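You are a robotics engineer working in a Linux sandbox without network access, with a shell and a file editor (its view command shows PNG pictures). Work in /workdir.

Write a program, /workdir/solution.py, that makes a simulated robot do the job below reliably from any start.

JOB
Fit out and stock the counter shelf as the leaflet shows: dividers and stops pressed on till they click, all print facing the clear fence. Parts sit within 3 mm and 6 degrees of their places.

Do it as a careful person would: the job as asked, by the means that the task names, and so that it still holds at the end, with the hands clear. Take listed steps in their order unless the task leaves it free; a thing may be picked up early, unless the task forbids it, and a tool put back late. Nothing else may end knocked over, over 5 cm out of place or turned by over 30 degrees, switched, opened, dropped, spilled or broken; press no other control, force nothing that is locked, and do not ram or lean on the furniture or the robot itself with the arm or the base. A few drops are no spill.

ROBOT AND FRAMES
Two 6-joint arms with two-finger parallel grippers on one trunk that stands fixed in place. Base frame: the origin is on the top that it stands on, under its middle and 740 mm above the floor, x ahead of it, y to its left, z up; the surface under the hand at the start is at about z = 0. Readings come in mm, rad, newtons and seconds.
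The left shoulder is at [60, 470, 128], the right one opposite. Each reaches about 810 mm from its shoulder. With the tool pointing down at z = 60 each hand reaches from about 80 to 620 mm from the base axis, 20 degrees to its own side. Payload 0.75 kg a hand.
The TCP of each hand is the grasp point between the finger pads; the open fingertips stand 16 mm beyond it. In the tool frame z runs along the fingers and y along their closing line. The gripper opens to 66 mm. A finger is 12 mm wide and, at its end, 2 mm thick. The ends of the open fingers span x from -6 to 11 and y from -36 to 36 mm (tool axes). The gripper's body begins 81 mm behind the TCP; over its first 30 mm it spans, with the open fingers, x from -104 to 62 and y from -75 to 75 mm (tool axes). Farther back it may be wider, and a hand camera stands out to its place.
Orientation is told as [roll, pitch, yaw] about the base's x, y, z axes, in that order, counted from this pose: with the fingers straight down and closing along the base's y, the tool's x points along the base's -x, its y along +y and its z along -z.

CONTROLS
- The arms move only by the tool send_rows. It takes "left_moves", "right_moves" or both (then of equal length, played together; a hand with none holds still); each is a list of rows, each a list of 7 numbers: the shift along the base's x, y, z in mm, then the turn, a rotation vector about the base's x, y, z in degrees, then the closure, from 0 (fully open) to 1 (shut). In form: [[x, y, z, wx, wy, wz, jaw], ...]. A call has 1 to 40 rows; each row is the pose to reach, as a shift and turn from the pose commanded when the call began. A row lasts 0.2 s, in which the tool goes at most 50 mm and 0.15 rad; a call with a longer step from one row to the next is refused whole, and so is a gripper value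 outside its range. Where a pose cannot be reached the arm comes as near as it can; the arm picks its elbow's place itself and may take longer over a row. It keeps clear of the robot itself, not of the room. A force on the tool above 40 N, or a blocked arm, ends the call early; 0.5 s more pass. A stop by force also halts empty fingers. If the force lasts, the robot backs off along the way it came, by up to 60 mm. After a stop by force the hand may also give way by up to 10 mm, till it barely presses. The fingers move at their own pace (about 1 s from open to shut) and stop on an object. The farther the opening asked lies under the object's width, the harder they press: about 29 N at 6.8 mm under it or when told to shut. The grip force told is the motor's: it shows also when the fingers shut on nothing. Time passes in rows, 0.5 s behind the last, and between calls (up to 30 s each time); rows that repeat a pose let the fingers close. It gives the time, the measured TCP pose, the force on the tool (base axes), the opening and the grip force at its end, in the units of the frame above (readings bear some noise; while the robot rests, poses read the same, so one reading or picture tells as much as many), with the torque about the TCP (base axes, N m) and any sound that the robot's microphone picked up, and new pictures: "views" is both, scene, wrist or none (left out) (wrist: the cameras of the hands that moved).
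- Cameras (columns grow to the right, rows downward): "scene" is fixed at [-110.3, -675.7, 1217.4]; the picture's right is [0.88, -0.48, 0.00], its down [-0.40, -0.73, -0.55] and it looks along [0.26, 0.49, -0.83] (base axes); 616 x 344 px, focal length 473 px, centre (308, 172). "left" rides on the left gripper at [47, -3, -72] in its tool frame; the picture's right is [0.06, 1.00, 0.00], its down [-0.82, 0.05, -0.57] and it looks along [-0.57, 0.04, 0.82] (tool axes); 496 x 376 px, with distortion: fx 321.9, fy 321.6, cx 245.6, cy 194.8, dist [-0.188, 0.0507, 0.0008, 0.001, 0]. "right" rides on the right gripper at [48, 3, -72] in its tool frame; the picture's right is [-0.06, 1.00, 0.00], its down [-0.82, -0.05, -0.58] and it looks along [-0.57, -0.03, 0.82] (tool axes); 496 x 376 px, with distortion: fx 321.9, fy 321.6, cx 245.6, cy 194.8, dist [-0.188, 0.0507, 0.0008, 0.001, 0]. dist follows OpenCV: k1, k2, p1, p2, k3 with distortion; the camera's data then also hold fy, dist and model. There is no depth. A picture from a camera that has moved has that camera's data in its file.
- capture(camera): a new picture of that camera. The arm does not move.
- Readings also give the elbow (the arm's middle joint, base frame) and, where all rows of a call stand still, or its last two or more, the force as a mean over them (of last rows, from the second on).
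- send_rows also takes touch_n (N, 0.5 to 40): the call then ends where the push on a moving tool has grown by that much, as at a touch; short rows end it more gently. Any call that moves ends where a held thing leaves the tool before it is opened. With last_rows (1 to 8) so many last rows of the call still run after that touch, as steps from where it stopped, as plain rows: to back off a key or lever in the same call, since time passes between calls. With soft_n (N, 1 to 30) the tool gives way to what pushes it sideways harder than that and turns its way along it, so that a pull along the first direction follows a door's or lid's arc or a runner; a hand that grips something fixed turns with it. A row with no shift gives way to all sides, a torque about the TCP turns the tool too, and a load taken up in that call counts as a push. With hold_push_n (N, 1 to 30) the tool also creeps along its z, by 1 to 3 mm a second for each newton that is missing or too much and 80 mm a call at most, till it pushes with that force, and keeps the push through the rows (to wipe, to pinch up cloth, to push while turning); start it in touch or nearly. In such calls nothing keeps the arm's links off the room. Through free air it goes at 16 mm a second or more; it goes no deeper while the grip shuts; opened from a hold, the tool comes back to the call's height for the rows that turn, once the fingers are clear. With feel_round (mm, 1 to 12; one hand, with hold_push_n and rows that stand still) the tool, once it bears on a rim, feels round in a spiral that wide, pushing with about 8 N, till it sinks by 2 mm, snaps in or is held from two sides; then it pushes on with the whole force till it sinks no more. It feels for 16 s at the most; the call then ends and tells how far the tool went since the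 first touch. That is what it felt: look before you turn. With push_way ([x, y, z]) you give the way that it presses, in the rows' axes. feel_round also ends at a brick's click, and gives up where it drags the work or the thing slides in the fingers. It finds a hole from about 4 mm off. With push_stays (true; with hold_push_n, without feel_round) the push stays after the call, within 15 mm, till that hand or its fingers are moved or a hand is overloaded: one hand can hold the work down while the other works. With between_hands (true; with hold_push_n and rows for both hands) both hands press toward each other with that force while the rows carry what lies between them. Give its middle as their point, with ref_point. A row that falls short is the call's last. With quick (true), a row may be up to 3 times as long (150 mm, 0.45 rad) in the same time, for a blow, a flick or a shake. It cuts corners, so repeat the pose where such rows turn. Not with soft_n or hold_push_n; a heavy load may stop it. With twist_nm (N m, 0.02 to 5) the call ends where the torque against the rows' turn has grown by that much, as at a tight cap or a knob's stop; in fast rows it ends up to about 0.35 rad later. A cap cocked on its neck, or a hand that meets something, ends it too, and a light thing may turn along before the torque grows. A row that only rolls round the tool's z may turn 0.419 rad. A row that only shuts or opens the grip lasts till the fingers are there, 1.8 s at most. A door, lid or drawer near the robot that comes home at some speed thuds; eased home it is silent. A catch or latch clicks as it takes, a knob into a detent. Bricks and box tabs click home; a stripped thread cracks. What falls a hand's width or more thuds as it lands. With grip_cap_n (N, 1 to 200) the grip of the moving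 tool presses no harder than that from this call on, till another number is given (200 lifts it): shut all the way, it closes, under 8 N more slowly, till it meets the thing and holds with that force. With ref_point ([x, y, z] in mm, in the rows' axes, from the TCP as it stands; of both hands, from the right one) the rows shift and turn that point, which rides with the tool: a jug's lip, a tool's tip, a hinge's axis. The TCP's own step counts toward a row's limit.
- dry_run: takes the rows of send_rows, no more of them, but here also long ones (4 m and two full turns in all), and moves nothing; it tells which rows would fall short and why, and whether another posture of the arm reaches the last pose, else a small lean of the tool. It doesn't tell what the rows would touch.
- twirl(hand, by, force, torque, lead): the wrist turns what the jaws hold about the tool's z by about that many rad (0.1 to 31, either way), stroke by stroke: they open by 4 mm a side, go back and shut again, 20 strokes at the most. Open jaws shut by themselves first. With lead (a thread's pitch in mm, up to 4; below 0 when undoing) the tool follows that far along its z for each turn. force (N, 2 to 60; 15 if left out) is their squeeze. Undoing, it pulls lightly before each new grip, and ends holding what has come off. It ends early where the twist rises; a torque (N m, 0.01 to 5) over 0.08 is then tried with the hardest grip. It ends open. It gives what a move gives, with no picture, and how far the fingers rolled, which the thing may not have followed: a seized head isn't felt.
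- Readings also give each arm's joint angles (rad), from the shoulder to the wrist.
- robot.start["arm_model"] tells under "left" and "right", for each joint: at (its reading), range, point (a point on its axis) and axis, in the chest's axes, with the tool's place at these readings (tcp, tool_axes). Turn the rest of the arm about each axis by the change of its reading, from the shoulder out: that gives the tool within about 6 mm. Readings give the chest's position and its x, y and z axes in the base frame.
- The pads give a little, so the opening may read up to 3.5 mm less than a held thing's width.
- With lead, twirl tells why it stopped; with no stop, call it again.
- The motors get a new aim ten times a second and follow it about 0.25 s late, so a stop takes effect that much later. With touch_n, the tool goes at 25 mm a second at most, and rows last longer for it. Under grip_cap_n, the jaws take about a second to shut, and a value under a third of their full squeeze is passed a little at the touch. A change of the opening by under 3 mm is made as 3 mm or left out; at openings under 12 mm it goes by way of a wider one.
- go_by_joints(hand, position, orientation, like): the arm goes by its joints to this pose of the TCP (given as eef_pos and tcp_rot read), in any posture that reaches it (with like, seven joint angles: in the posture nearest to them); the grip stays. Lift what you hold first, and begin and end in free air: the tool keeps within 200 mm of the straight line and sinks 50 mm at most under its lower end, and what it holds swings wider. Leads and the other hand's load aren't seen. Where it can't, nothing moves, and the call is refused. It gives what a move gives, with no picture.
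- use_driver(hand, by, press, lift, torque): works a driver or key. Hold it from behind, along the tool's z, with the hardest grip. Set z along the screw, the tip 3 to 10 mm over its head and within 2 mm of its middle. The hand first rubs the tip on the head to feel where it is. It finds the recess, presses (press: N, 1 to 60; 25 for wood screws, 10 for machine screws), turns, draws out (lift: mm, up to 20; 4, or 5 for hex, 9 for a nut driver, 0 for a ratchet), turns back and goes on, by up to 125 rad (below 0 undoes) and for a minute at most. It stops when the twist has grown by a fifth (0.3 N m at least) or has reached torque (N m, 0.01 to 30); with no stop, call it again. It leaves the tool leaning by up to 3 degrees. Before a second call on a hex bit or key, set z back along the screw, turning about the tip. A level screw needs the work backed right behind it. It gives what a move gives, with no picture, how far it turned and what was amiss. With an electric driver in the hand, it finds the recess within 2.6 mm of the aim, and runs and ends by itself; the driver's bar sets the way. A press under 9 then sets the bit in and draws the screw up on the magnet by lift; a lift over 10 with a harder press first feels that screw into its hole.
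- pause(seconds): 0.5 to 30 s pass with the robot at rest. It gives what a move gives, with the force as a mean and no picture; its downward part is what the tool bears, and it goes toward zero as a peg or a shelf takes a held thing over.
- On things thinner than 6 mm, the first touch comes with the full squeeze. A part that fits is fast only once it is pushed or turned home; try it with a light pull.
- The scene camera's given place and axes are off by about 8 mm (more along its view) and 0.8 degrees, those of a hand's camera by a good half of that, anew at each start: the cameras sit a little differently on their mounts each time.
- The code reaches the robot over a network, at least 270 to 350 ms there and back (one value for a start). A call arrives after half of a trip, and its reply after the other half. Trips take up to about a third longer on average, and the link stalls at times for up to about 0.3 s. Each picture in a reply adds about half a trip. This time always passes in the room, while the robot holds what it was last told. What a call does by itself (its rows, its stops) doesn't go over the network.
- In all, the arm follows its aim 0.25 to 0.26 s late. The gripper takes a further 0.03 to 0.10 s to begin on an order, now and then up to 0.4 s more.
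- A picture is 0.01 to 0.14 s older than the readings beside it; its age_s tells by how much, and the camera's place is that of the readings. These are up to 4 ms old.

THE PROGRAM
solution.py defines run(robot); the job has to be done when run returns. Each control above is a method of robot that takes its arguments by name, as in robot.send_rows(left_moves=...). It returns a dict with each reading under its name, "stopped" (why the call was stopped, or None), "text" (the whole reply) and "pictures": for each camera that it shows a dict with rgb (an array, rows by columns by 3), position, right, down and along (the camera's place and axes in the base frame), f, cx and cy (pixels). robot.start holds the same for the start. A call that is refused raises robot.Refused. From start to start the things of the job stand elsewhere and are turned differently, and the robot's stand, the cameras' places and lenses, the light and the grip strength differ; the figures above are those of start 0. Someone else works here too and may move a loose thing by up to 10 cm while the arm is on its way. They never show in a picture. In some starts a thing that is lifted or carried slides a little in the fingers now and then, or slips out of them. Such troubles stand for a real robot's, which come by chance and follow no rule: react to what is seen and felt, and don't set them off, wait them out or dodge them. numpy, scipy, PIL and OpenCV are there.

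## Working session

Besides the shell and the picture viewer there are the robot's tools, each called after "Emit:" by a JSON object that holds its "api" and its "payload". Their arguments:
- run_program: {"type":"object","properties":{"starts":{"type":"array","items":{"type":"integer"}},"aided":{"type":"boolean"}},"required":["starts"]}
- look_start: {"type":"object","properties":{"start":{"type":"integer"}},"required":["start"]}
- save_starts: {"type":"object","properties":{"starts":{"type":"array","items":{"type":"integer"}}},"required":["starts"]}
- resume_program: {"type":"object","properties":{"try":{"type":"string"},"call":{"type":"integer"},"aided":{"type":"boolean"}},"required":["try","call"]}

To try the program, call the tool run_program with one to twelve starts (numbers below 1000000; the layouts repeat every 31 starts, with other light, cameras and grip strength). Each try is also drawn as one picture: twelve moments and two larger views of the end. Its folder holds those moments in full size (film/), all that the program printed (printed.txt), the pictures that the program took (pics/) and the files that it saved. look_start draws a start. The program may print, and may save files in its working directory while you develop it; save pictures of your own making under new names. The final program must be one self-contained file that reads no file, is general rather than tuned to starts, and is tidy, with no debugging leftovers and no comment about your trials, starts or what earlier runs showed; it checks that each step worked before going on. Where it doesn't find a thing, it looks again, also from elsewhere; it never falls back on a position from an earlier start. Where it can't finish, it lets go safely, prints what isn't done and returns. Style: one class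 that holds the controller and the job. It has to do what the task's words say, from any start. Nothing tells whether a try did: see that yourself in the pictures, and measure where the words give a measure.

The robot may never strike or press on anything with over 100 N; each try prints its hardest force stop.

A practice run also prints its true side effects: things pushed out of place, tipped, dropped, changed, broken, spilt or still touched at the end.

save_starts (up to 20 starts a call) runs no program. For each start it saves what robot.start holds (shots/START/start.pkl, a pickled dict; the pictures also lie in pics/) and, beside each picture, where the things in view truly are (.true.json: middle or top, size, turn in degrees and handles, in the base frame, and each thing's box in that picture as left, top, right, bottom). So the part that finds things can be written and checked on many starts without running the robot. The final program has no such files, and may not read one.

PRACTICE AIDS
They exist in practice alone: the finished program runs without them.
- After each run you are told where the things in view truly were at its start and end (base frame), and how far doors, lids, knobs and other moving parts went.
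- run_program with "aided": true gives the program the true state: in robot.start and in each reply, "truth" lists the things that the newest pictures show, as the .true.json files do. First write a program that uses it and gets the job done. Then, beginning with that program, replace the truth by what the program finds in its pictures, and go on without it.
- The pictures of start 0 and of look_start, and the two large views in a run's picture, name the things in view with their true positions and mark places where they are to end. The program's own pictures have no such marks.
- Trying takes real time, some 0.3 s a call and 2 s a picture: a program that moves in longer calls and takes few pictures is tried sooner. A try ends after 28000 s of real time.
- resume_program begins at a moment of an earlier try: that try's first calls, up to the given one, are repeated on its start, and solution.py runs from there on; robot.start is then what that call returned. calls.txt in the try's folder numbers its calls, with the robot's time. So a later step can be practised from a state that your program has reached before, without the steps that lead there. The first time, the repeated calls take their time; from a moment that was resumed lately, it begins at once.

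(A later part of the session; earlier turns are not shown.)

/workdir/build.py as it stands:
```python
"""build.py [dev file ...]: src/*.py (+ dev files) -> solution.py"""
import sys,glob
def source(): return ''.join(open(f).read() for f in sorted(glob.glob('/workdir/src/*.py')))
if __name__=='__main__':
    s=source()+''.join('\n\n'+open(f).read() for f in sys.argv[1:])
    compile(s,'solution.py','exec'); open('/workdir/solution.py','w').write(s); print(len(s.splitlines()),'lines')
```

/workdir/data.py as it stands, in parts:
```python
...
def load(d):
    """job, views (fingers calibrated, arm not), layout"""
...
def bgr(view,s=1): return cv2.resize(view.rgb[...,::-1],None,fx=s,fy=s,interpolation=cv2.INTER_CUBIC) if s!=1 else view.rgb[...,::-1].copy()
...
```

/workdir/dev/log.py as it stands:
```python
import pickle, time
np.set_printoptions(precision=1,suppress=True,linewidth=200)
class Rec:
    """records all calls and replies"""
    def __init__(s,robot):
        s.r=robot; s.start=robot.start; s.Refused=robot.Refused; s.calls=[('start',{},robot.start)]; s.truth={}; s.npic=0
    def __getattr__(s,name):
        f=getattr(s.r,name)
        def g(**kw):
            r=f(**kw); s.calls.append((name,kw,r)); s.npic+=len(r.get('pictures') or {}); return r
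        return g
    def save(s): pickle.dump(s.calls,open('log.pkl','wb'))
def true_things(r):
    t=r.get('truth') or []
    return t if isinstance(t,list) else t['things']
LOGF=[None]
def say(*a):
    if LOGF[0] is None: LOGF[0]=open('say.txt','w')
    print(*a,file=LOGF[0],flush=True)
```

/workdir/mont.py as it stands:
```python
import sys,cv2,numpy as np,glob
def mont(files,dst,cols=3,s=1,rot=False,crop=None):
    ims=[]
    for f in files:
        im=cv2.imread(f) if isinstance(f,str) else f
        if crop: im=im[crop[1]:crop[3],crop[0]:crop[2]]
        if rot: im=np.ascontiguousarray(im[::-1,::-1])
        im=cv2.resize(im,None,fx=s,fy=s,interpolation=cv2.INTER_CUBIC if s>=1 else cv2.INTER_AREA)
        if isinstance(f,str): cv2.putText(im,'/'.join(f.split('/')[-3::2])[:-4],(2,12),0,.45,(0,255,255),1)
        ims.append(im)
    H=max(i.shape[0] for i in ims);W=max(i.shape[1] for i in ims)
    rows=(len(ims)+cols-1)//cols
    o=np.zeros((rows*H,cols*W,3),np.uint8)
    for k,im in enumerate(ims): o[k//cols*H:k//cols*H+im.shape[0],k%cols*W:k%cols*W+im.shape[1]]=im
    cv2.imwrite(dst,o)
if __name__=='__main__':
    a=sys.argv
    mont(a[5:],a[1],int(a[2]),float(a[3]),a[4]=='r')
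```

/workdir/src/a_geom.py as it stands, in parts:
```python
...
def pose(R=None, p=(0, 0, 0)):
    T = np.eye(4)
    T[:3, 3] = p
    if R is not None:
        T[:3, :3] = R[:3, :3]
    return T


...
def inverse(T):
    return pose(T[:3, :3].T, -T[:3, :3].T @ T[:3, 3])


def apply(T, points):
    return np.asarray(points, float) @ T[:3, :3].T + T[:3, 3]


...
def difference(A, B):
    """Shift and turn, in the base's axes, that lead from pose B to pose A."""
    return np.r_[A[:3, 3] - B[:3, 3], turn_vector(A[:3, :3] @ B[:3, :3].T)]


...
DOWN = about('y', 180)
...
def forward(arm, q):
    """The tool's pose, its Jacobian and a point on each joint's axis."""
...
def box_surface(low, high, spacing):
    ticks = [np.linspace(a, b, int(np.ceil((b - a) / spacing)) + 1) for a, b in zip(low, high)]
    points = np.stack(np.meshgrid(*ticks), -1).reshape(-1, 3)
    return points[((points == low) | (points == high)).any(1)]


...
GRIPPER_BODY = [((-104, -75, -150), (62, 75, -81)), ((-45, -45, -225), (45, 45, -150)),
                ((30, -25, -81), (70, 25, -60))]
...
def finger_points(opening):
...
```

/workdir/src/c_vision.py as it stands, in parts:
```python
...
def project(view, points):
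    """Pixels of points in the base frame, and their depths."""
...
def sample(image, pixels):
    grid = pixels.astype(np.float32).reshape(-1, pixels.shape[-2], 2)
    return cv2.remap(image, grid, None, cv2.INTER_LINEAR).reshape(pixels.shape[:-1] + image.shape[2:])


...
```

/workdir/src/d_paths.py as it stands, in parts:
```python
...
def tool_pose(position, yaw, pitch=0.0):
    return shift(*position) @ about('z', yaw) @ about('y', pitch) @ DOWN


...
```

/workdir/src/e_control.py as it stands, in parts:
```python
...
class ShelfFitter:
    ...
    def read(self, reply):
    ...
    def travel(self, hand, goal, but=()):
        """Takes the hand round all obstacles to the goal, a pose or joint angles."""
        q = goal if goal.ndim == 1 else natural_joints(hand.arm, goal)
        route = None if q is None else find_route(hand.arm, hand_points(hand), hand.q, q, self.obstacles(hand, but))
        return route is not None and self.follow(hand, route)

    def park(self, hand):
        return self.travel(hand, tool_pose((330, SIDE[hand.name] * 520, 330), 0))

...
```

Emit:
{"api": "run_program", "payload": {"starts": [3]}}

```text
start 3: the program ran to its end; ended at 233 s after 117 calls; force stops 0; side effects: none; picture: runs/012_start3/film.png
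truly, at the start (base frame, mm): counter shelf middle [215.0, -2.0, 19.0], turned 106.0 degrees; front fence middle [463.0, -203.0, 25.0], turned -91.0 degrees; header board middle [511.0, -204.0, 76.0], turned -91.0 degrees; dish bar pack middle [350.0, -260.0, 34.0], turned -67.0 degrees; freshener pack middle [232.0, -332.0, 45.0], turned 79.0 degrees; rose soap pack middle [144.0, -255.0, 38.0], turned -106.0 degrees; lane divider middle [201.0, 193.0, 28.0], turned -79.0 degrees; lane divider middle [352.0, 216.0, 28.0], turned -110.0 degrees; lane divider middle [172.0, 242.0, 28.0], turned -98.0 degrees; lane divider middle [232.0, 335.0, 28.0], turned -77.0 degrees; back stop middle [442.0, 329.0, 6.0], turned -147.0 degrees; back stop middle [420.0, 90.0, 6.0], turned 14.0 degrees; back stop middle [405.0, -67.0, 6.0], turned -159.0 degrees; panel holder middle [487.0, -203.0, 13.0], turned -91.0 degrees; counter shelf leaflet middle [648.0, 137.0, 133.0], turned -89.0 degrees; figure three tile middle [395.0, 493.0, 35.0], turned -90.0 degrees
truly, at the end (base frame, mm): counter shelf middle [215.0, -2.0, 19.0], turned 106.0 degrees; front fence middle [463.0, -203.0, 25.0], turned -91.0 degrees; header board middle [511.0, -204.0, 76.0], turned -91.0 degrees; dish bar pack middle [350.0, -260.0, 34.0], turned -67.0 degrees; freshener pack middle [232.0, -332.0, 45.0], turned 79.0 degrees; rose soap pack middle [144.0, -255.0, 38.0], turned -106.0 degrees; lane divider middle [201.0, 193.0, 28.0], turned -79.0 degrees; lane divider middle [352.0, 216.0, 28.0], turned -110.0 degrees; lane divider middle [172.0, 242.0, 28.0], turned -98.0 degrees; lane divider middle [232.0, 335.0, 28.0], turned -77.0 degrees; back stop middle [442.0, 329.0, 6.0], turned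 -147.0 degrees; back stop middle [420.0, 90.0, 6.0], turned 14.0 degrees; back stop middle [405.0, -67.0, 6.0], turned -159.0 degrees; counter shelf leaflet middle [648.0, 137.0, 133.0], turned -89.0 degrees; panel holder middle [487.0, -203.0, 13.0], turned -91.0 degrees; figure three tile middle [395.0, 493.0, 35.0], turned -90.0 degrees
```

```bash
cd /workdir; cat runs/012_start3/say.txt | tr '\n' ' '; cat > t18.py <<'EOF'
exec(open('data.py').read())
O=pickle.load(open('runs/012_start3/grip.pkl','rb')); ims=[]
for i in (0,2,5,6,7,8,10,12,13):
    v,T,op=O[i]; im=(255*(bgr(v,2)/255.)**.55).astype(np.uint8)
    for lo,hi in GRIPPER_BODY[:1]:
        for p in project(v,apply(T,box_surface(lo,hi,200)))[0]: cv2.circle(im,tuple((p*2).astype(int).tolist()),4,(0,0,255),-1)
    for p in project(v,apply(T,finger_points(op)))[0]: cv2.circle(im,tuple((p*2).astype(int).tolist()),1,(0,255,255),-1)
    ims.append(im[0:520,180:820])
mont(ims,'v/a.png',3,.78,True)
EOF
python3 t18.py
```

```text
True 78.429527759552 [213.6  -1.7   0. ] 106.16287638054527 True True True True True True True True True True True True True False False 
```

View /workdir/v/a.png

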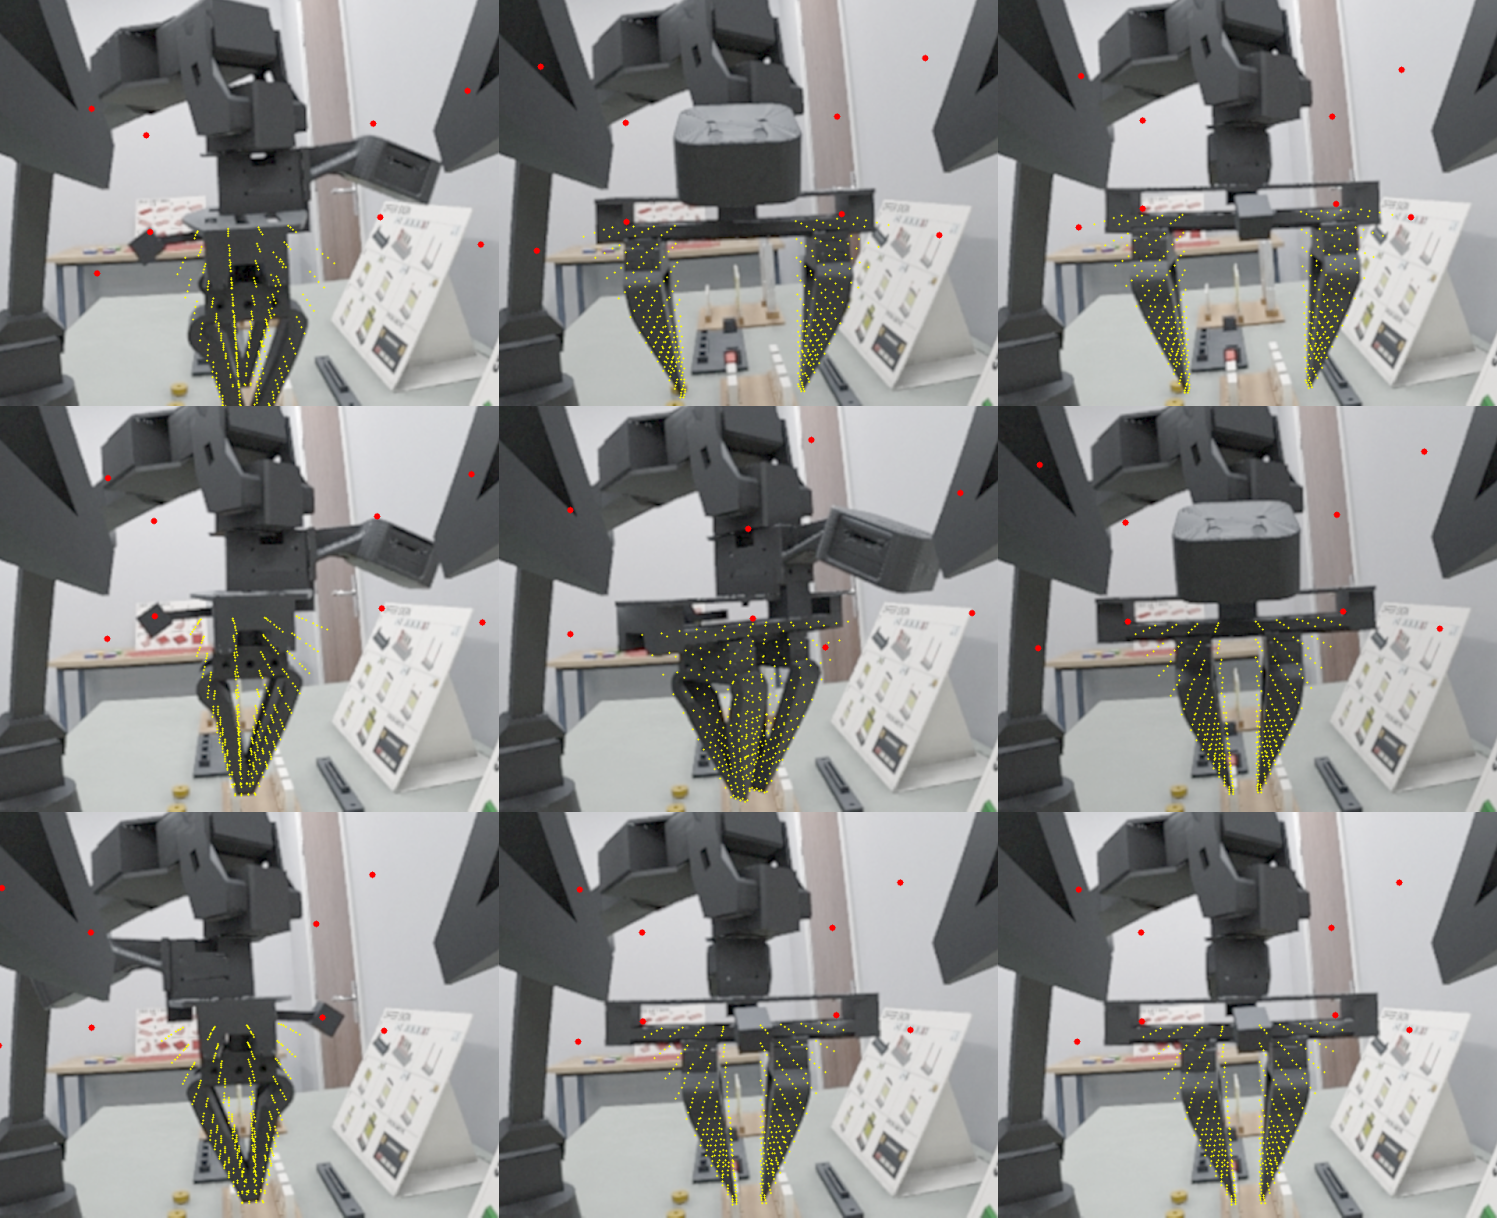

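```bash
cd /workdir; cat > t18.py <<'EOF'
exec(open('data.py').read())
O=pickle.load(open('runs/012_start3/grip.pkl','rb')); ims=[]
def rect(i,axis,off,lo,hi):
    v,T,op=O[i]; a,z=np.meshgrid(np.arange(lo,hi,1/3),np.arange(-240,30,1/3)); P=np.zeros(a.shape+(3,)); P[...,axis]=a; P[...,1-axis]=off; P[...,2]=z
    im=sample(v.rgb[...,::-1].copy(),project(v,apply(T,P))[0]); im=(255*(im/255.)**.5).astype(np.uint8)
    for k in range(-240,30,20): cv2.line(im,(0,(k+240)*3),(2000,(k+240)*3),(0,0,255) if k%100==0 else (0,200,255),1); cv2.putText(im,str(k),(0,(k+240)*3-2),0,.4,(255,0,0))
    for k in range(-120,121,20): cv2.line(im,((k-lo)*3,0),((k-lo)*3,2000),(0,0,255) if k%100==0 else (0,200,255),1); cv2.putText(im,str(k),((k-lo)*3,805),0,.4,(255,0,0))
    print(apply(inverse(T),v.pose[:3,3])); return im
mont([rect(6,0,0,-120,80),rect(8,1,-20,-90,90),rect(11,1,20,-90,60)],'v/a.png',3,.85)
EOF
python3 t18.py; cat > dev/probe.py <<'EOF'
def run(robot):
    rec=Rec(robot); j=ShelfFitter(rec)
    for h in j.hands.values(): j.park(h)
    h=j.right; s=-1
    j.travel(h,tool_pose((200,-160,250),70)); S=forward(h.model,h.aim)[0]
    def dry(Ts):
        rows=[[*map(float,np.r_[d[:3],np.degrees(d[3:])]),0.0] for d in [difference(T,S) for T in Ts]]
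        return rec.dry_run(**{h.name+'_moves':rows})
    P=lambda t,r,z: tool_pose((60+r*np.cos(np.radians(t)),s*(470-r*np.sin(np.radians(t))),z),-s*t)
    for t in (79,84,88,95,105,120,140):
        for r,z in ((330,200),(440,60)): say(t,r,dry([P(t,r,z)])['text'])
    for t in (84,95,120):
        T=P(t,300,250)
        try:
            r=rec.go_by_joints(hand='right',position=T[:3,3].tolist(),orientation=Rotation.from_matrix((T@DOWN)[:3,:3]).as_euler('xyz').tolist()); say(t,r['right_joint angles'],r['right_eef_pos'],r['text'][-300:])
        except robot.Refused as e: say(t,'refused',e)
EOF
python3 build.py dev/log.py dev/probe.py; python3 -c "
import json,glob
for n in (8,24,29,12,1,23):
    T={}
    for f in glob.glob(f'shots/{n}/pics/*.true.json'):
        for t in json.load(open(f))['things']: T[(t['name'],tuple(t['centre']))]=t
    print(n,[(t['name'][:6],t['centre'][:2],t['yaw']) for t in T.values() if 'pack' in t['name'] or 'stop' in t['name']])
"
```

```text
[  12.6 -290.1 -103.1]
[-288.4   -3.8 -100.1]
[ 287.     5.9 -101.1]
1143 lines
8 [('dish b', [108.0, -193.0], 80.0), ('freshe', [127.0, -322.0], -39.0), ('rose s', [277.0, -508.0], -79.0), ('back s', [104.0, 186.0], 130.0), ('back s', [394.0, -71.0], -160.0), ('back s', [433.0, 255.0], -136.0)]
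24 [('dish b', [21.0, -132.0], -118.0), ('freshe', [331.0, -354.0], 87.0), ('rose s', [258.0, -442.0], -3.0), ('back s', [445.0, -46.0], 136.0), ('back s', [414.0, 258.0], -1.0), ('back s', [399.0, 85.0], 17.0)]
29 [('dish b', [2.0, -147.0], 22.0), ('freshe', [298.0, -330.0], -107.0), ('rose s', [254.0, -230.0], 71.0), ('back s', [176.0, 227.0], -169.0), ('back s', [215.0, 398.0], 81.0), ('back s', [478.0, 386.0], -135.0)]
12 [('dish b', [335.0, -121.0], 85.0), ('freshe', [438.0, 51.0], -112.0), ('rose s', [153.0, -250.0], 37.0), ('back s', [515.0, 43.0], 107.0), ('back s', [326.0, 372.0], -48.0), ('back s', [485.0, 142.0], 45.0)]
1 [('dish b', [43.0, -153.0], 173.0), ('freshe', [310.0, -240.0], -66.0), ('rose s', [153.0, -308.0], 97.0), ('back s', [112.0, 105.0], -43.0), ('back s', [490.0, 306.0], -57.0), ('back s', [195.0, 440.0], -44.0)]
23 [('dish b', [262.0, -145.0], -48.0), ('freshe', [47.0, -201.0], -157.0), ('rose s', [250.0, -297.0], 142.0), ('back s', [428.0, 42.0], -11.0), ('back s', [363.0, 157.0], 89.0), ('back s', [435.0, 254.0], -120.0)]
```

Emit:
{"api": "run_program", "payload": {"starts": [3]}}

```text
start 3: the program ran to its end; ended at 14 s after 20 calls; force stops 0; side effects: none; picture: runs/013_start3/film.png
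truly, at the start (base frame, mm): counter shelf middle [215.0, -2.0, 19.0], turned 106.0 degrees; front fence middle [463.0, -203.0, 25.0], turned -91.0 degrees; header board middle [511.0, -204.0, 76.0], turned -91.0 degrees; dish bar pack middle [350.0, -260.0, 34.0], turned -67.0 degrees; freshener pack middle [232.0, -332.0, 45.0], turned 79.0 degrees; rose soap pack middle [144.0, -255.0, 38.0], turned -106.0 degrees; lane divider middle [201.0, 193.0, 28.0], turned -79.0 degrees; lane divider middle [352.0, 216.0, 28.0], turned -110.0 degrees; lane divider middle [172.0, 242.0, 28.0], turned -98.0 degrees; lane divider middle [232.0, 335.0, 28.0], turned -77.0 degrees; back stop middle [442.0, 329.0, 6.0], turned -147.0 degrees; back stop middle [420.0, 90.0, 6.0], turned 14.0 degrees; back stop middle [405.0, -67.0, 6.0], turned -159.0 degrees; panel holder middle [487.0, -203.0, 13.0], turned -91.0 degrees; counter shelf leaflet middle [648.0, 137.0, 133.0], turned -89.0 degrees; figure three tile middle [395.0, 493.0, 35.0], turned -90.0 degrees
truly, at the end (base frame, mm): counter shelf middle [215.0, -2.0, 19.0], turned 106.0 degrees; front fence middle [463.0, -203.0, 25.0], turned -91.0 degrees; header board middle [511.0, -204.0, 76.0], turned -91.0 degrees; dish bar pack middle [350.0, -260.0, 34.0], turned -67.0 degrees; freshener pack middle [232.0, -332.0, 45.0], turned 79.0 degrees; rose soap pack middle [144.0, -255.0, 38.0], turned -106.0 degrees; lane divider middle [201.0, 193.0, 28.0], turned -79.0 degrees; lane divider middle [352.0, 216.0, 28.0], turned -110.0 degrees; lane divider middle [172.0, 242.0, 28.0], turned -98.0 degrees; lane divider middle [232.0, 335.0, 28.0], turned -77.0 degrees; back stop middle [442.0, 329.0, 6.0], turned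 -147.0 degrees; back stop middle [420.0, 90.0, 6.0], turned 14.0 degrees; back stop middle [405.0, -67.0, 6.0], turned -159.0 degrees; figure four tile middle [325.0, 517.0, 35.0], turned -90.0 degrees; figure five tile middle [325.0, 565.0, 35.0], turned -90.0 degrees; figure one tile middle [395.0, 541.0, 35.0], turned -90.0 degrees
```

```bash
cd /workdir; cut -c1-420 runs/013_start3/say.txt
```

```text
79 330 right hand would fall short: row 1 (row 1: the arm would meet the robot's body; short by 15.0 mm and 0.035 rad; no clear posture reaches the last pose from here; it does with the tool turned by [-0.14, 0.209, 0.0] rad about the base axes)
79 440 right hand would fall short: row 1 (row 1: the arm would meet the robot's body; short by 50.0 mm and 0.035 rad; no clear posture reaches the last pose from here; it does with the tool turned by [-0.14, 0.209, 0.0] rad about the base axes)
84 330 right hand would fall short: row 1 (row 1: the arm would meet the robot's body; short by 46.0 mm and 0.105 rad; no clear posture reaches the last pose from here; it does with the tool turned by [0.035, 0.262, 0.0] rad about the base axes)
84 440 right hand would fall short: row 1 (row 1: the arm would meet the robot's body; short by 116.0 mm and 0.122 rad; no clear posture reaches the last pose from here; it does with the tool turned by [-0.332, 0.401, 0.0] rad about the base axes)
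88 330 right hand would fall short: row 1 (row 1: the arm would meet the robot's body; short by 68.0 mm and 0.157 rad; no clear posture reaches the last pose from here; it does with the tool turned by [0.017, 0.524, 0.0] rad about the base axes)
88 440 right hand would fall short: row 1 (row 1: the arm would meet the robot's body; short by 150.0 mm and 0.175 rad; no clear posture reaches the last pose from here; it does with the tool turned by [0.017, 0.524, 0.0] rad about the base axes)
95 330 right hand would fall short: row 1 (row 1: the arm would meet the robot's body; short by 108.0 mm and 0.279 rad; no clear posture reaches the last pose from here)
95 440 right hand would fall short: row 1 (row 1: the arm would meet the robot's body; short by 195.0 mm and 0.297 rad; no clear posture reaches the last pose from here)
105 330 right hand would fall short: row 1 (row 1: the arm would meet the robot's body; short by 163.0 mm and 0.436 rad; no clear posture reaches the last pose from here)
105 440 right hand would fall short: row 1 (row 1: the arm would meet the robot's body; short by 255.0 mm and 0.471 rad; no clear posture reaches the last pose from here)
120 330 right hand would fall short: row 1 (row 1: the arm would meet the robot's body; short by 241.0 mm and 0.681 rad; no clear posture reaches the last pose from here)
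120 440 right hand would fall short: row 1 (row 1: the arm would meet the robot's body; short by 339.0 mm and 0.716 rad; no clear posture reaches the last pose from here)
140 330 right hand would fall short: row 1 (row 1: the arm would meet the robot's body; short by 335.0 mm and 0.995 rad; no clear posture reaches the last pose from here)
140 440 right hand would fall short: row 1 (row 1: the arm would meet the robot's body; short by 440.0 mm and 1.047 rad; no clear posture reaches the last pose from here)
84 refused it found no way there; nothing moved
95 refused it found no way there; nothing moved
120 refused it found no way there; nothing moved
```

View /workdir/v/a.png

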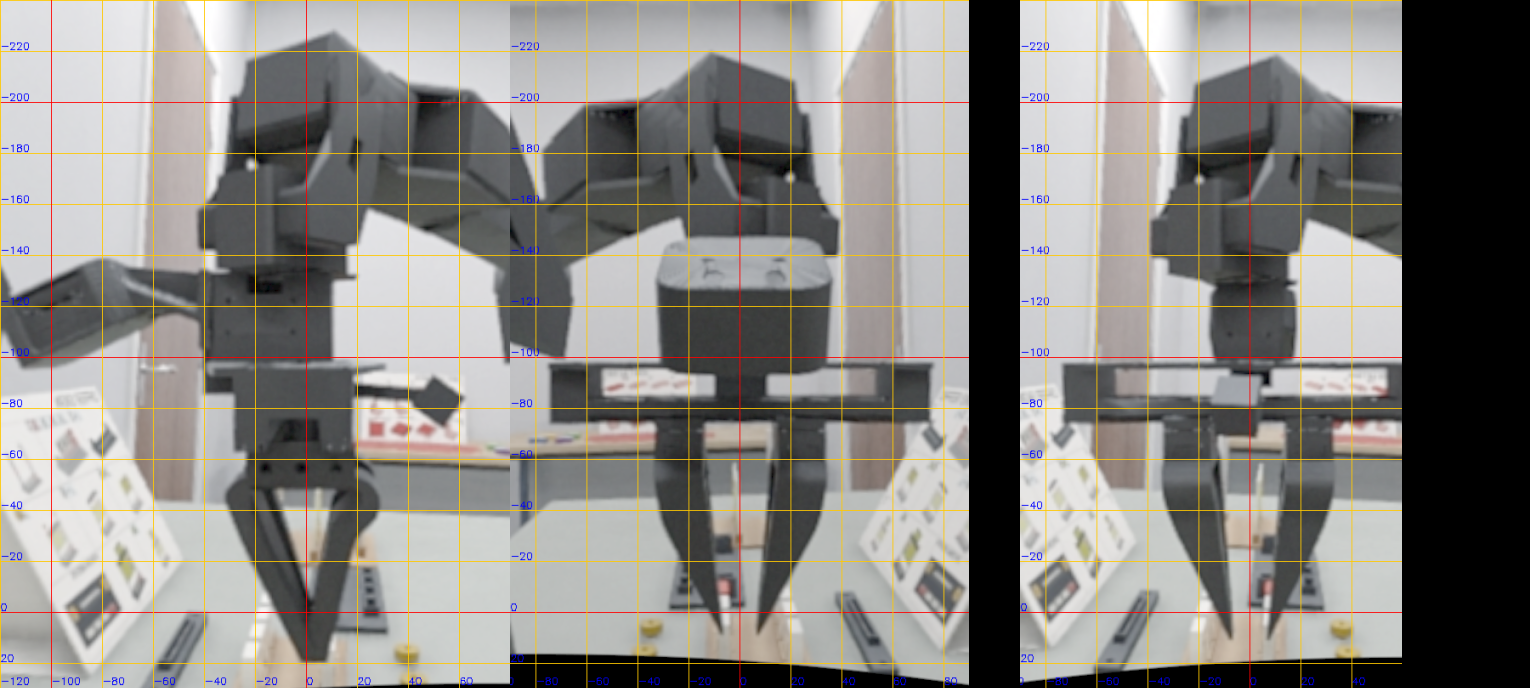

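```bash
cd /workdir && ls && wc -l src/*.py dev/*.py && cat build.py && cat src/a_geom.py
```

```text
base.py
build.py
bundle.py
data.py
dev
mont.py
o0.txt
o1.txt
p1.pkl
p2.pkl
pf.pkl
pf2.pkl
pics
runs
shelf_fit.py
shelfposes.pkl
shots
solution.py
src
start0
t1.py
t10.py
t11.py
t12.py
t13.py
t14.py
t15.py
t16.py
t17.py
t18.py
t2.py
t3.py
t4.py
t5.py
t6.py
t7.py
t8.py
t9.py
v
view.py
vis.py
vis0.py
  207 src/a_geom.py
  124 src/b_shapes.py
  149 src/c_vision.py
  187 src/c_wsearch.py
  156 src/d_paths.py
   88 src/d_plan.py
  193 src/e_control.py
   16 dev/grip.py
   19 dev/log.py
   16 dev/probe.py
   19 dev/survey.py
 1174 total
"""build.py [dev file ...]: src/*.py (+ dev files) -> solution.py"""
import sys,glob
def source(): return ''.join(open(f).read() for f in sorted(glob.glob('/workdir/src/*.py')))
if __name__=='__main__':
    s=source()+''.join('\n\n'+open(f).read() for f in sys.argv[1:])
    compile(s,'solution.py','exec'); open('/workdir/solution.py','w').write(s); print(len(s.splitlines()),'lines')
"""Fits out and stocks the counter shelf as its leaflet shows.

Lengths are in mm, angles in rad unless they are named degrees; a pose is a 4 x 4 matrix.
"""
import itertools
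from types import SimpleNamespace as Record

import cv2
import numpy as np
from scipy.optimize import least_squares
from scipy.spatial.transform import Rotation

HANDS = ('left', 'right')
OTHER = {'left': 'right', 'right': 'left'}
SIDE = {'left': 1.0, 'right': -1.0}


# ---------------------------------------------------------------- poses

def turn(vector):
    return cv2.Rodrigues(np.asarray(vector, float))[0]


def turn_vector(R):
    return Rotation.from_matrix(R[:3, :3]).as_rotvec()


def pose(R=None, p=(0, 0, 0)):
    T = np.eye(4)
    T[:3, 3] = p
    if R is not None:
        T[:3, :3] = R[:3, :3]
    return T


def shift(x=0.0, y=0.0, z=0.0):
    return pose(None, (x, y, z))


def about(axis, degrees):
    return pose(turn(np.eye(3)['xyz'.index(axis)] * np.radians(degrees)))


def on_table(x, y, degrees):
    return shift(x, y) @ about('z', degrees)


def inverse(T):
    return pose(T[:3, :3].T, -T[:3, :3].T @ T[:3, 3])


def apply(T, points):
    return np.asarray(points, float) @ T[:3, :3].T + T[:3, 3]


def from_twist(d):
    return pose(turn(d[3:]), d[:3])


def difference(A, B):
    """Shift and turn, in the base's axes, that lead from pose B to pose A."""
    return np.r_[A[:3, 3] - B[:3, 3], turn_vector(A[:3, :3] @ B[:3, :3].T)]


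def moved(T, d):
    return pose(turn(d[3:]) @ T[:3, :3], T[:3, 3] + d[:3])


def heading(T):
    return np.degrees(np.arctan2(T[1, 0], T[0, 0]))


def norm(v):
    return float(np.linalg.norm(v))


# ---------------------------------------------------------------- arms

JOINTS = [0, 1, 3, 4, 5, 6]
DOWN = about('y', 180)
DEAD_BAND = np.array([.004, .010, .005, .0015, .001, .0045])
POSE_WEIGHTS = np.array([1, 1, 1, 200, 200, 200.0])
FULL_OPENING = 66.0
TIP = np.array([3.7, 0.0, 15.4])


def make_arm(model, chest):
    axes = np.array(model['axis'])[JOINTS]
    tool = Rotation.from_matrix(np.array(model['tool_axes']).T).as_matrix()
    limits = np.array(model['range'])[JOINTS] + [.08, -.08]
    limits[0], limits[2, 0], limits[4, 0] = (-1.1, 1.325), .55, .15
    return Record(zero=np.array(model['at'])[JOINTS], limits=limits,
                  points=np.array(model['point'])[JOINTS] + chest,
                  axes=axes / np.linalg.norm(axes, axis=1)[:, None],
                  tool=pose(tool, np.array(model['tcp']) + chest))


def forward(arm, q):
    """The tool's pose, its Jacobian and a point on each joint's axis."""
    R, p, axes, points = np.eye(3), np.zeros(3), [], []
    for axis, point, angle in zip(arm.axes, arm.points, q - arm.zero):
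        axes.append(R @ axis)
        points.append(R @ point + p)
        R = R @ turn(axis * angle)
        p = points[-1] - R @ point
    T = pose(R, p) @ arm.tool
    axes, points = np.array(axes), np.array(points)
    return T, np.vstack([np.cross(axes, T[:3, 3] - points).T, axes.T]), points


def solve_joints(arm, T, q):
    """Joint angles near q that bring the tool to T, or None."""
    before = np.inf
    for _ in range(40):
        now, J, _ = forward(arm, q)
        error = np.r_[T[:3, 3] - now[:3, 3], cv2.Rodrigues(T[:3, :3] @ now[:3, :3].T)[0][:, 0]] * POSE_WEIGHTS
        if norm(error) < .05:
            return q
        if abs(before - norm(error)) < .01 * norm(error):
            return None
        before, J = norm(error), J * POSE_WEIGHTS[:, None]
        step = np.linalg.solve(J.T @ J + 25 * np.eye(6), J.T @ error)
        q = np.clip(q + step * min(1, .5 / np.abs(step).max()), *arm.limits.T)
    return None


def natural_joints(arm, T):
    """The elbow-up posture with an untwisted forearm that brings the tool to T, or None."""
    wrist = T[:3, 3] - 200 * T[:3, 2] - arm.points[1]
    if not 170 < norm(wrist) < 606 or norm(wrist[:2]) < 140:
        return None
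    bend = np.arccos(norm(wrist) / 606)
    q = np.array([np.arctan2(wrist[1], wrist[0]) * arm.axes[0, 2],
                  np.arccos(wrist[2] / norm(wrist)) - bend - .2, 2 * bend + .2, 0, 0, 0])
    q[4] = np.pi - q[1] - q[2]
    roll = forward(arm, q)[0][:3, :3].T @ T[:3, :3]
    q[5] = np.arctan2(roll[1, 0] - roll[0, 1], roll[0, 0] + roll[1, 1]) * (arm.axes[5] @ arm.tool[:3, 2])
    q = solve_joints(arm, T, np.clip(q, *arm.limits.T))
    return q if q is not None and abs(q[3]) < 1.45 else None


# ---------------------------------------------------------------- solids

def solid(T, low, high):
    """A box, as its middle's pose and its half sizes."""
    low, high = np.array(low, float), np.array(high, float)
    return T @ shift(*(low + high) / 2), (high - low) / 2


def clearance(points, solids):
    """Least distance from the points to the solids; negative inside them."""
    least = 1e3
    middle = points.mean(0)
    radius = np.linalg.norm(points - middle, axis=1).max()
    for T, half in solids:
        if norm(T[:3, 3] - middle) - radius - norm(half) < min(least, 100):
            d = np.abs((points - T[:3, 3]) @ T[:3, :3]) - half
            least = min(least, (np.linalg.norm(np.maximum(d, 0), axis=1) + np.minimum(d.max(1), 0)).min())
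    return least


def hidden(eye, points, solids, grow=0.0):
    """Which points the solids hide from the eye."""
    out = np.zeros(len(points), bool)
    for T, half in solids:
        origin = (eye - T[:3, 3]) @ T[:3, :3]
        way = (points - eye) @ T[:3, :3]
        way[np.abs(way) < 1e-9] = 1e-9
        a, b = (-half - grow - origin) / way, (half + grow - origin) / way
        enter, leave = np.minimum(a, b).max(1), np.maximum(a, b).min(1)
        out |= (enter < leave) & (enter < 1) & (leave > 0)
    return out


def box_surface(low, high, spacing):
    ticks = [np.linspace(a, b, int(np.ceil((b - a) / spacing)) + 1) for a, b in zip(low, high)]
    points = np.stack(np.meshgrid(*ticks), -1).reshape(-1, 3)
    return points[((points == low) | (points == high)).any(1)]


def finger_section(z, opening):
    """Span in x, and inner and outer y, of a finger at the tool's z."""
    back = TIP[2] - z
    return -2 - .36 * back, 9.2 + .2 * back, opening / 2 + .05 * back, opening / 2 + 2 + .44 * back


GRIPPER_BODY = [((-104, -75, -150), (62, 75, -81)), ((-45, -45, -225), (45, 45, -150)),
                ((30, -25, -81), (70, 25, -60))]
BODY_POINTS = np.vstack([box_surface(low, high, 22) for low, high in GRIPPER_BODY])


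def finger_points(opening):
    rings = []
    for z in np.r_[TIP[2]:-30:-6, -36:-82:-11]:
        x0, x1, inner, outer = finger_section(z, opening)
        rings += [(x, side * y, z) for x in np.linspace(x0, x1, 4) for side in (1, -1)
                  for y in np.linspace(inner, outer, 2 if z > 0 else 4)]
    return np.array(rings)


def gripper_solids(T, opening):
    solids = [solid(T, low, high) for low, high in GRIPPER_BODY]
    for z0, z1 in ((5, TIP[2]), (-8, 5), (-28, -8), (-52, -28), (-81, -52)):
        x0, x1, _, outer = finger_section(z0, opening)
        solids += [solid(T, (x0, opening / 2, z0), (x1, outer, z1)),
                   solid(T, (x0, -outer, z0), (x1, -opening / 2, z1))]
    return solids
```

```bash
cd /workdir && cat src/b_shapes.py src/d_plan.py
```

```text
# ---------------------------------------------------------------- shapes
# A shape holds its boxes and samples of its edges. Each sample is a row: point, tangent, the
# normals of its two faces, the way to its brighter side (zero if unknown) and a weight.

UP = np.array([0, 0, 1.0])
NOWHERE = np.zeros(3)


def edge(a, b, normals, spacing, bright=NOWHERE, weight=1.0):
    a, b = np.array(a, float), np.array(b, float)
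    count = max(1, round(norm(b - a) / spacing))
    return [np.r_[a + (b - a) * (k + .5) / count, (b - a) / norm(b - a), normals[0], normals[1], bright, weight]
            for k in range(count)]


def rectangle(x, y, a, b, z):
    return [(x - a, y - b, z), (x + a, y - b, z), (x + a, y + b, z), (x - a, y + b, z)]


def loft(rings, spacing, weights=1.0, lit=None):
    """Edges of the convex solid through rings of corners; lit is its 'cap' or 'band' if that is bright."""
    rings = np.array(rings, float)
    count, corners = rings.shape[:2]
    weights = np.broadcast_to(weights, count)

    def normal(*face):
        v = np.cross(face, np.roll(face, -1, 0)).sum(0)
        return v / norm(v) * np.sign(v @ (np.mean(face, 0) - rings.mean((0, 1))))

    faces = [[normal(*rings[0])] * corners]
    faces += [[normal(a[k - 1], a[k], b[k], b[k - 1]) for k in range(corners)] for a, b in zip(rings, rings[1:])]
    faces += [[normal(*rings[-1])] * corners]
    rows = []
    for r, k in itertools.product(range(count), range(corners)):
        below, above, bright = faces[r][k], faces[r + 1][k], NOWHERE
        if lit == 'cap' and r == count - 1:
            bright = -below * (1, 1, 0)
        if lit == 'band' and max(below[2], above[2]) > .7:
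            bright = -below if r == 0 else -above
        rows += edge(rings[r, k - 1], rings[r, k], (below, above), spacing, bright, weights[r])
        if r < count - 1:
            beside = faces[r + 1][(k + 1) % corners]
            if above @ beside < .5 and norm(rings[r + 1, k] - rings[r, k]) > 2.7:
                rows += edge(rings[r, k], rings[r + 1, k], (above, beside), spacing, NOWHERE, weights[r])
    return rows


def block(x, y, a, b, z0, z1, spacing, weights=1.0):
    rows = loft([rectangle(x, y, a, b, z0), rectangle(x, y, a, b, z1)], spacing, weights)
    return rows, [((x - a, y - b, z0), (x + a, y + b, z1))]


def slot(y, a, b, z0, z1, inner_a, inner_b, spacing):
    rows, boxes = block(0, y, a, b, z0, z1, spacing, (.5, 1))
    rim = np.array(rectangle(0, y, inner_a, inner_b, z1))
    for k in range(4):
        rows += edge(rim[k - 1], rim[k], (UP, UP), spacing, np.cross(rim[k] - rim[k - 1], UP))
    return rows, boxes


def peg(x, y, a, b, spacing):
    rings = [rectangle(x, y, a, b, DECK), rectangle(x, y, a, b, PEG_TOP - 2.4),
             rectangle(x, y, a - .9, b - .9, PEG_TOP)]
    return loft(rings, spacing, (.4, .6, 1), 'cap'), [((x - a, y - b, DECK), (x + a, y + b, PEG_TOP - 2.4))]


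def blade(a, z0, z1, radius, spacing, lit=None):
    """An upright plate, 3 mm thick, with rounded upper corners."""
    arc = [(a - radius * (1 - np.cos(t)), z1 - radius * (1 - np.sin(t))) for t in np.linspace(0, np.pi / 2, 5)]
    outline = [(-a, z0), (a, z0)] + arc + [(-x, z) for x, z in arc[::-1]]
    rows = loft([[(x, y, z) for x, z in outline] for y in (-1.5, 1.5)], spacing, 1.0, lit)
    return rows, [((-a, -1.5, z0), (a, 1.5, z1 - radius)), ((-a + .6 * radius, -1.5, z0), (a - .6 * radius, 1.5, z1))]


def make_shape(*pieces):
    rows = np.array([row for piece in pieces for row in piece[0]])
    boxes = [box for piece in pieces for box in piece[1]]
    corners = np.array(boxes, float).reshape(-1, 3) if boxes else rows[:, :3]
    return Record(points=rows[:, :3], tangents=rows[:, 3:6], normals=(rows[:, 6:9], rows[:, 9:12]),
                  bright=rows[:, 12:15], weights=rows[:, 15], low=corners.min(0), high=corners.max(0),
                  solids=[solid(np.eye(4), low, high) for low, high in boxes])


def finger_edges(opening):
    rows, back = [], (-UP, -UP)
    for side in (1, -1):
        far, near = np.array([-1.9, side * opening / 2, TIP[2]]), np.array([8.26, side * (opening / 2 + .95), TIP[2]])
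        outer, inner = np.array([5, side * 10.95, -25]), np.array([-12.55, side * 3.45, -35])
        rows += edge(near + .08 * outer, near + outer, back, 1.5, (1, 0, 0))
        rows += edge(far + .06 * inner, far + inner, back, 1.5, (0, -side, 0))
        rows += edge(far + (1.5, 0, 0), far + (9.5, 0, 0), back, 1.3, (0, -side, 0))
    return make_shape((rows, []))


# The shelf's frame: x along it, y from the fence back to the header, z up from the table.
DECK, PEG_TOP = 18.0, 26.0
RAILS, RAIL_Y = (-133.5, -24.5, 44.5, 133.5), .3
STUDS, STUD_Y = (-79.0, 10.0, 89.0), 1.0
FENCE_Y, HEADER_Y, PACK_Y = -64.2, 66.7, -32.6
# The holder's frame: x along it, y from its fence to its header, z up from the table.
HOLDER_FLOOR, HOLDER_SLOTS = 8.0, 24.0
PACK_SIZES = {'green': (90, 45, 68), 'blue': (50, 45, 90), 'red': (70, 45, 75)}

SHAPES = {
    'shelf': make_shape(block(0, 0, 148.2, 78.2, 3, DECK, 5, (.3, 1)),
                        slot(FENCE_Y, 140, 6.4, DECK, 28, 136, 2.7, 5),
                        slot(HEADER_Y, 94.8, 6.4, DECK, 38, 90.9, 2.5, 5),
                        *[peg(x, RAIL_Y, 2.75, 45, 4) for x in RAILS],
                        *[peg(x, STUD_Y, 11.8, 4.3, 3) for x in STUDS]),
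    'holder': make_shape(block(0, 0, 144.8, 37.3, 0, HOLDER_FLOOR, 5, (.4, 1)),
                         block(0, -HOLDER_SLOTS, 140.5, 7, HOLDER_FLOOR, 24.4, 5),
                         block(0, HOLDER_SLOTS, 95.5, 7, HOLDER_FLOOR, 24.4, 5)),
    'stop': make_shape(block(0, 0, 16, 8.2, 0, 11, 2), blade(16, 11, 42, 8, 2)),
    'divider': make_shape(block(0, 0, 48.9, 7, 0, 10.8, 3, .7), blade(54, 10.8, 55, 12.2, 3, 'band')),
    'fence': make_shape(block(0, 0, 135, 2, 0, 34, 4)),
    'header': make_shape(block(0, 0, 90, 2, 0, 135, 4)),
    **{kind: make_shape(block(0, 0, a / 2, b / 2, 0, c, 3, (.5, 1))) for kind, (a, b, c) in PACK_SIZES.items()},
}


def solids_of(kind, T):
    return [(T @ middle, half) for middle, half in SHAPES[kind].solids]


# ---------------------------------------------------------------- grasps

# Where each part belongs, in the shelf's frame. A part without print may also stand the other way round.
PLACES = {
    'stop': [shift(x, STUD_Y, DECK) for x in STUDS],
    'divider': [shift(x, RAIL_Y, DECK) @ about('z', 90) for x in RAILS],
    'fence': [shift(0, FENCE_Y, DECK)],
    **{kind: [shift(x, PACK_Y, DECK)] for kind, x in zip(PACK_SIZES, STUDS)},
    'header': [shift(0, HEADER_Y, DECK)],
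}
UNPRINTED = ('stop', 'divider', 'fence')

# For a part that stands: the fingertips' height on it, their places along it, the tool's greatest lean,
# the play on each side as they come down, and how far it must rise straight up from where it stood.
HOLDS = {
    'stop': Record(height=20, along=(0,), lean=30, play=9, rise=35),
    'divider': Record(height=32, along=(0, 15, -15, 30, -30), lean=30, play=9, rise=35),
    'fence': Record(height=21, along=(0, 15, -15, 55, -55, 80, -80), lean=25, play=9, rise=40),
    'header': Record(height=108, along=(0, 20, -20, 40, -40, 60, -60), lean=35, play=10, rise=40),
    'green': Record(height=46, along=(0, 12, -12, 25, -25), lean=50, play=10.5, rise=45),
    'blue': Record(height=66, along=(0, 8, -8), lean=50, play=10.5, rise=45),
    'red': Record(height=52, along=(0, 10, -10, 18, -18), lean=50, play=10.5, rise=45),
}


def make_grasp(tips, lean, width, play, cost):
    """A grasp whose fingertips lie at the pose tips, in the part's frame, and close along its y."""
    return Record(pose=tips @ about('y', lean) @ DOWN @ shift(*-TIP), width=width, lean=lean,
                  opening=min(width + 2 * play, FULL_OPENING), cost=cost + (lean / 15) ** 2)


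def standing_grasps(kind):
    hold, (a, b, _) = HOLDS[kind], SHAPES[kind].high
    leans = np.arange(-hold.lean, hold.lean + 1, 5)
    ways = [(0, 2 * b), (180, 2 * b)] if kind in PACK_SIZES else [(0, 3.5), (180, 3.5)]
    ways += [(90, 2 * a), (270, 2 * a)] if kind == 'blue' else []
    grasps = [make_grasp(about('z', yaw) @ shift(x, 0, hold.height), lean, width, hold.play, (3 * x / a) ** 2 + yaw % 180 / 90)
              for (yaw, width), x, lean in itertools.product(ways, hold.along, leans)]
    grasps = [grasp for grasp in grasps if clearance(apply(grasp.pose, BODY_POINTS), SHAPES[kind].solids) > 8]
    return sorted(grasps, key=lambda grasp: grasp.cost)


def lying_grasps():
    """Grasps across the foot of a stop that lies on its side."""
    T = lying('stop')
    foot = apply(T, [(0, 0, 8)])[0]
    grasps = [make_grasp(inverse(T) @ shift(0, foot[1], 2.5 + 5.5 * np.sin(np.radians(abs(lean)))) @ about('z', yaw)
                         @ about('x', skew), lean, 32, 8, (skew / 5) ** 2)
              for yaw in (90, 270) for lean in range(-40, 41, 5) for skew in (0, 4, -4, 8, -8)]
    return sorted(grasps, key=lambda grasp: grasp.cost)


GRASPS = {kind: standing_grasps(kind) for kind in HOLDS}


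def reaches(arm, T, rise, opening, solids, room=2.5):
    """Whether the tool can come straight down to this pose from that much higher."""
    q = natural_joints(arm, T)
    if q is None or np.min([q - arm.limits[:, 0], arm.limits[:, 1] - q] - SPARE_TRAVEL) < 0:
        return False
    high = solve_joints(arm, shift(z=rise) @ T, q)
    if high is None:
        return False
    fingers, body = apply(T, finger_points(opening)), apply(T, BODY_POINTS)
    return all(clearance(fingers + UP * z, solids) > room and clearance(body + UP * z, solids) > 2 * room
               for z in (0, rise / 2, rise)) and body[:, 2].min() > 20 and arm_clearance(arm, BODY_POINTS, q, solids) > 0


SPARE_TRAVEL = np.array([.005, .05, .03, .05, .04, .1])


# ---------------------------------------------------------------- where to look from

SURVEY = [(240, -30, 0), (450, -8, 0), (450, 22, 0), (240, 25, 0), (320, -15, -150), (330, 40, -70), (450, 48, 0),
          (460, 66, -70), (460, 72, 0), (430, 72, 85), (320, 50, 150), (240, 72, 35), (260, 62, 0)]
SECOND_SURVEY = [(340, -40, 50), (440, 5, 60), (340, 10, 0), (440, 35, -50), (440, 40, 130), (340, 55, 20),
                 (450, 70, 150), (340, 72, -110), (220, 45, 100), (220, 0, -90)]
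SHELF_VIEWS = [(0, 42, 400), (35, 55, 330), (70, 65, 300), (130, 75, 290), (0, 70, 290), (-30, 50, 330),
               (-70, 60, 320), (-130, 75, 290)]
ROUGH_VIEW = np.array([12, 12, 10, .045, .045, .05])
FREE = (50, 50, 50, .3, .3, .3)
WIDE = (24, 12, 6, 3, 2)


def make_thing(kind, T):
    return Record(kind=kind, pose=T, in_hand=None, place=None)
```

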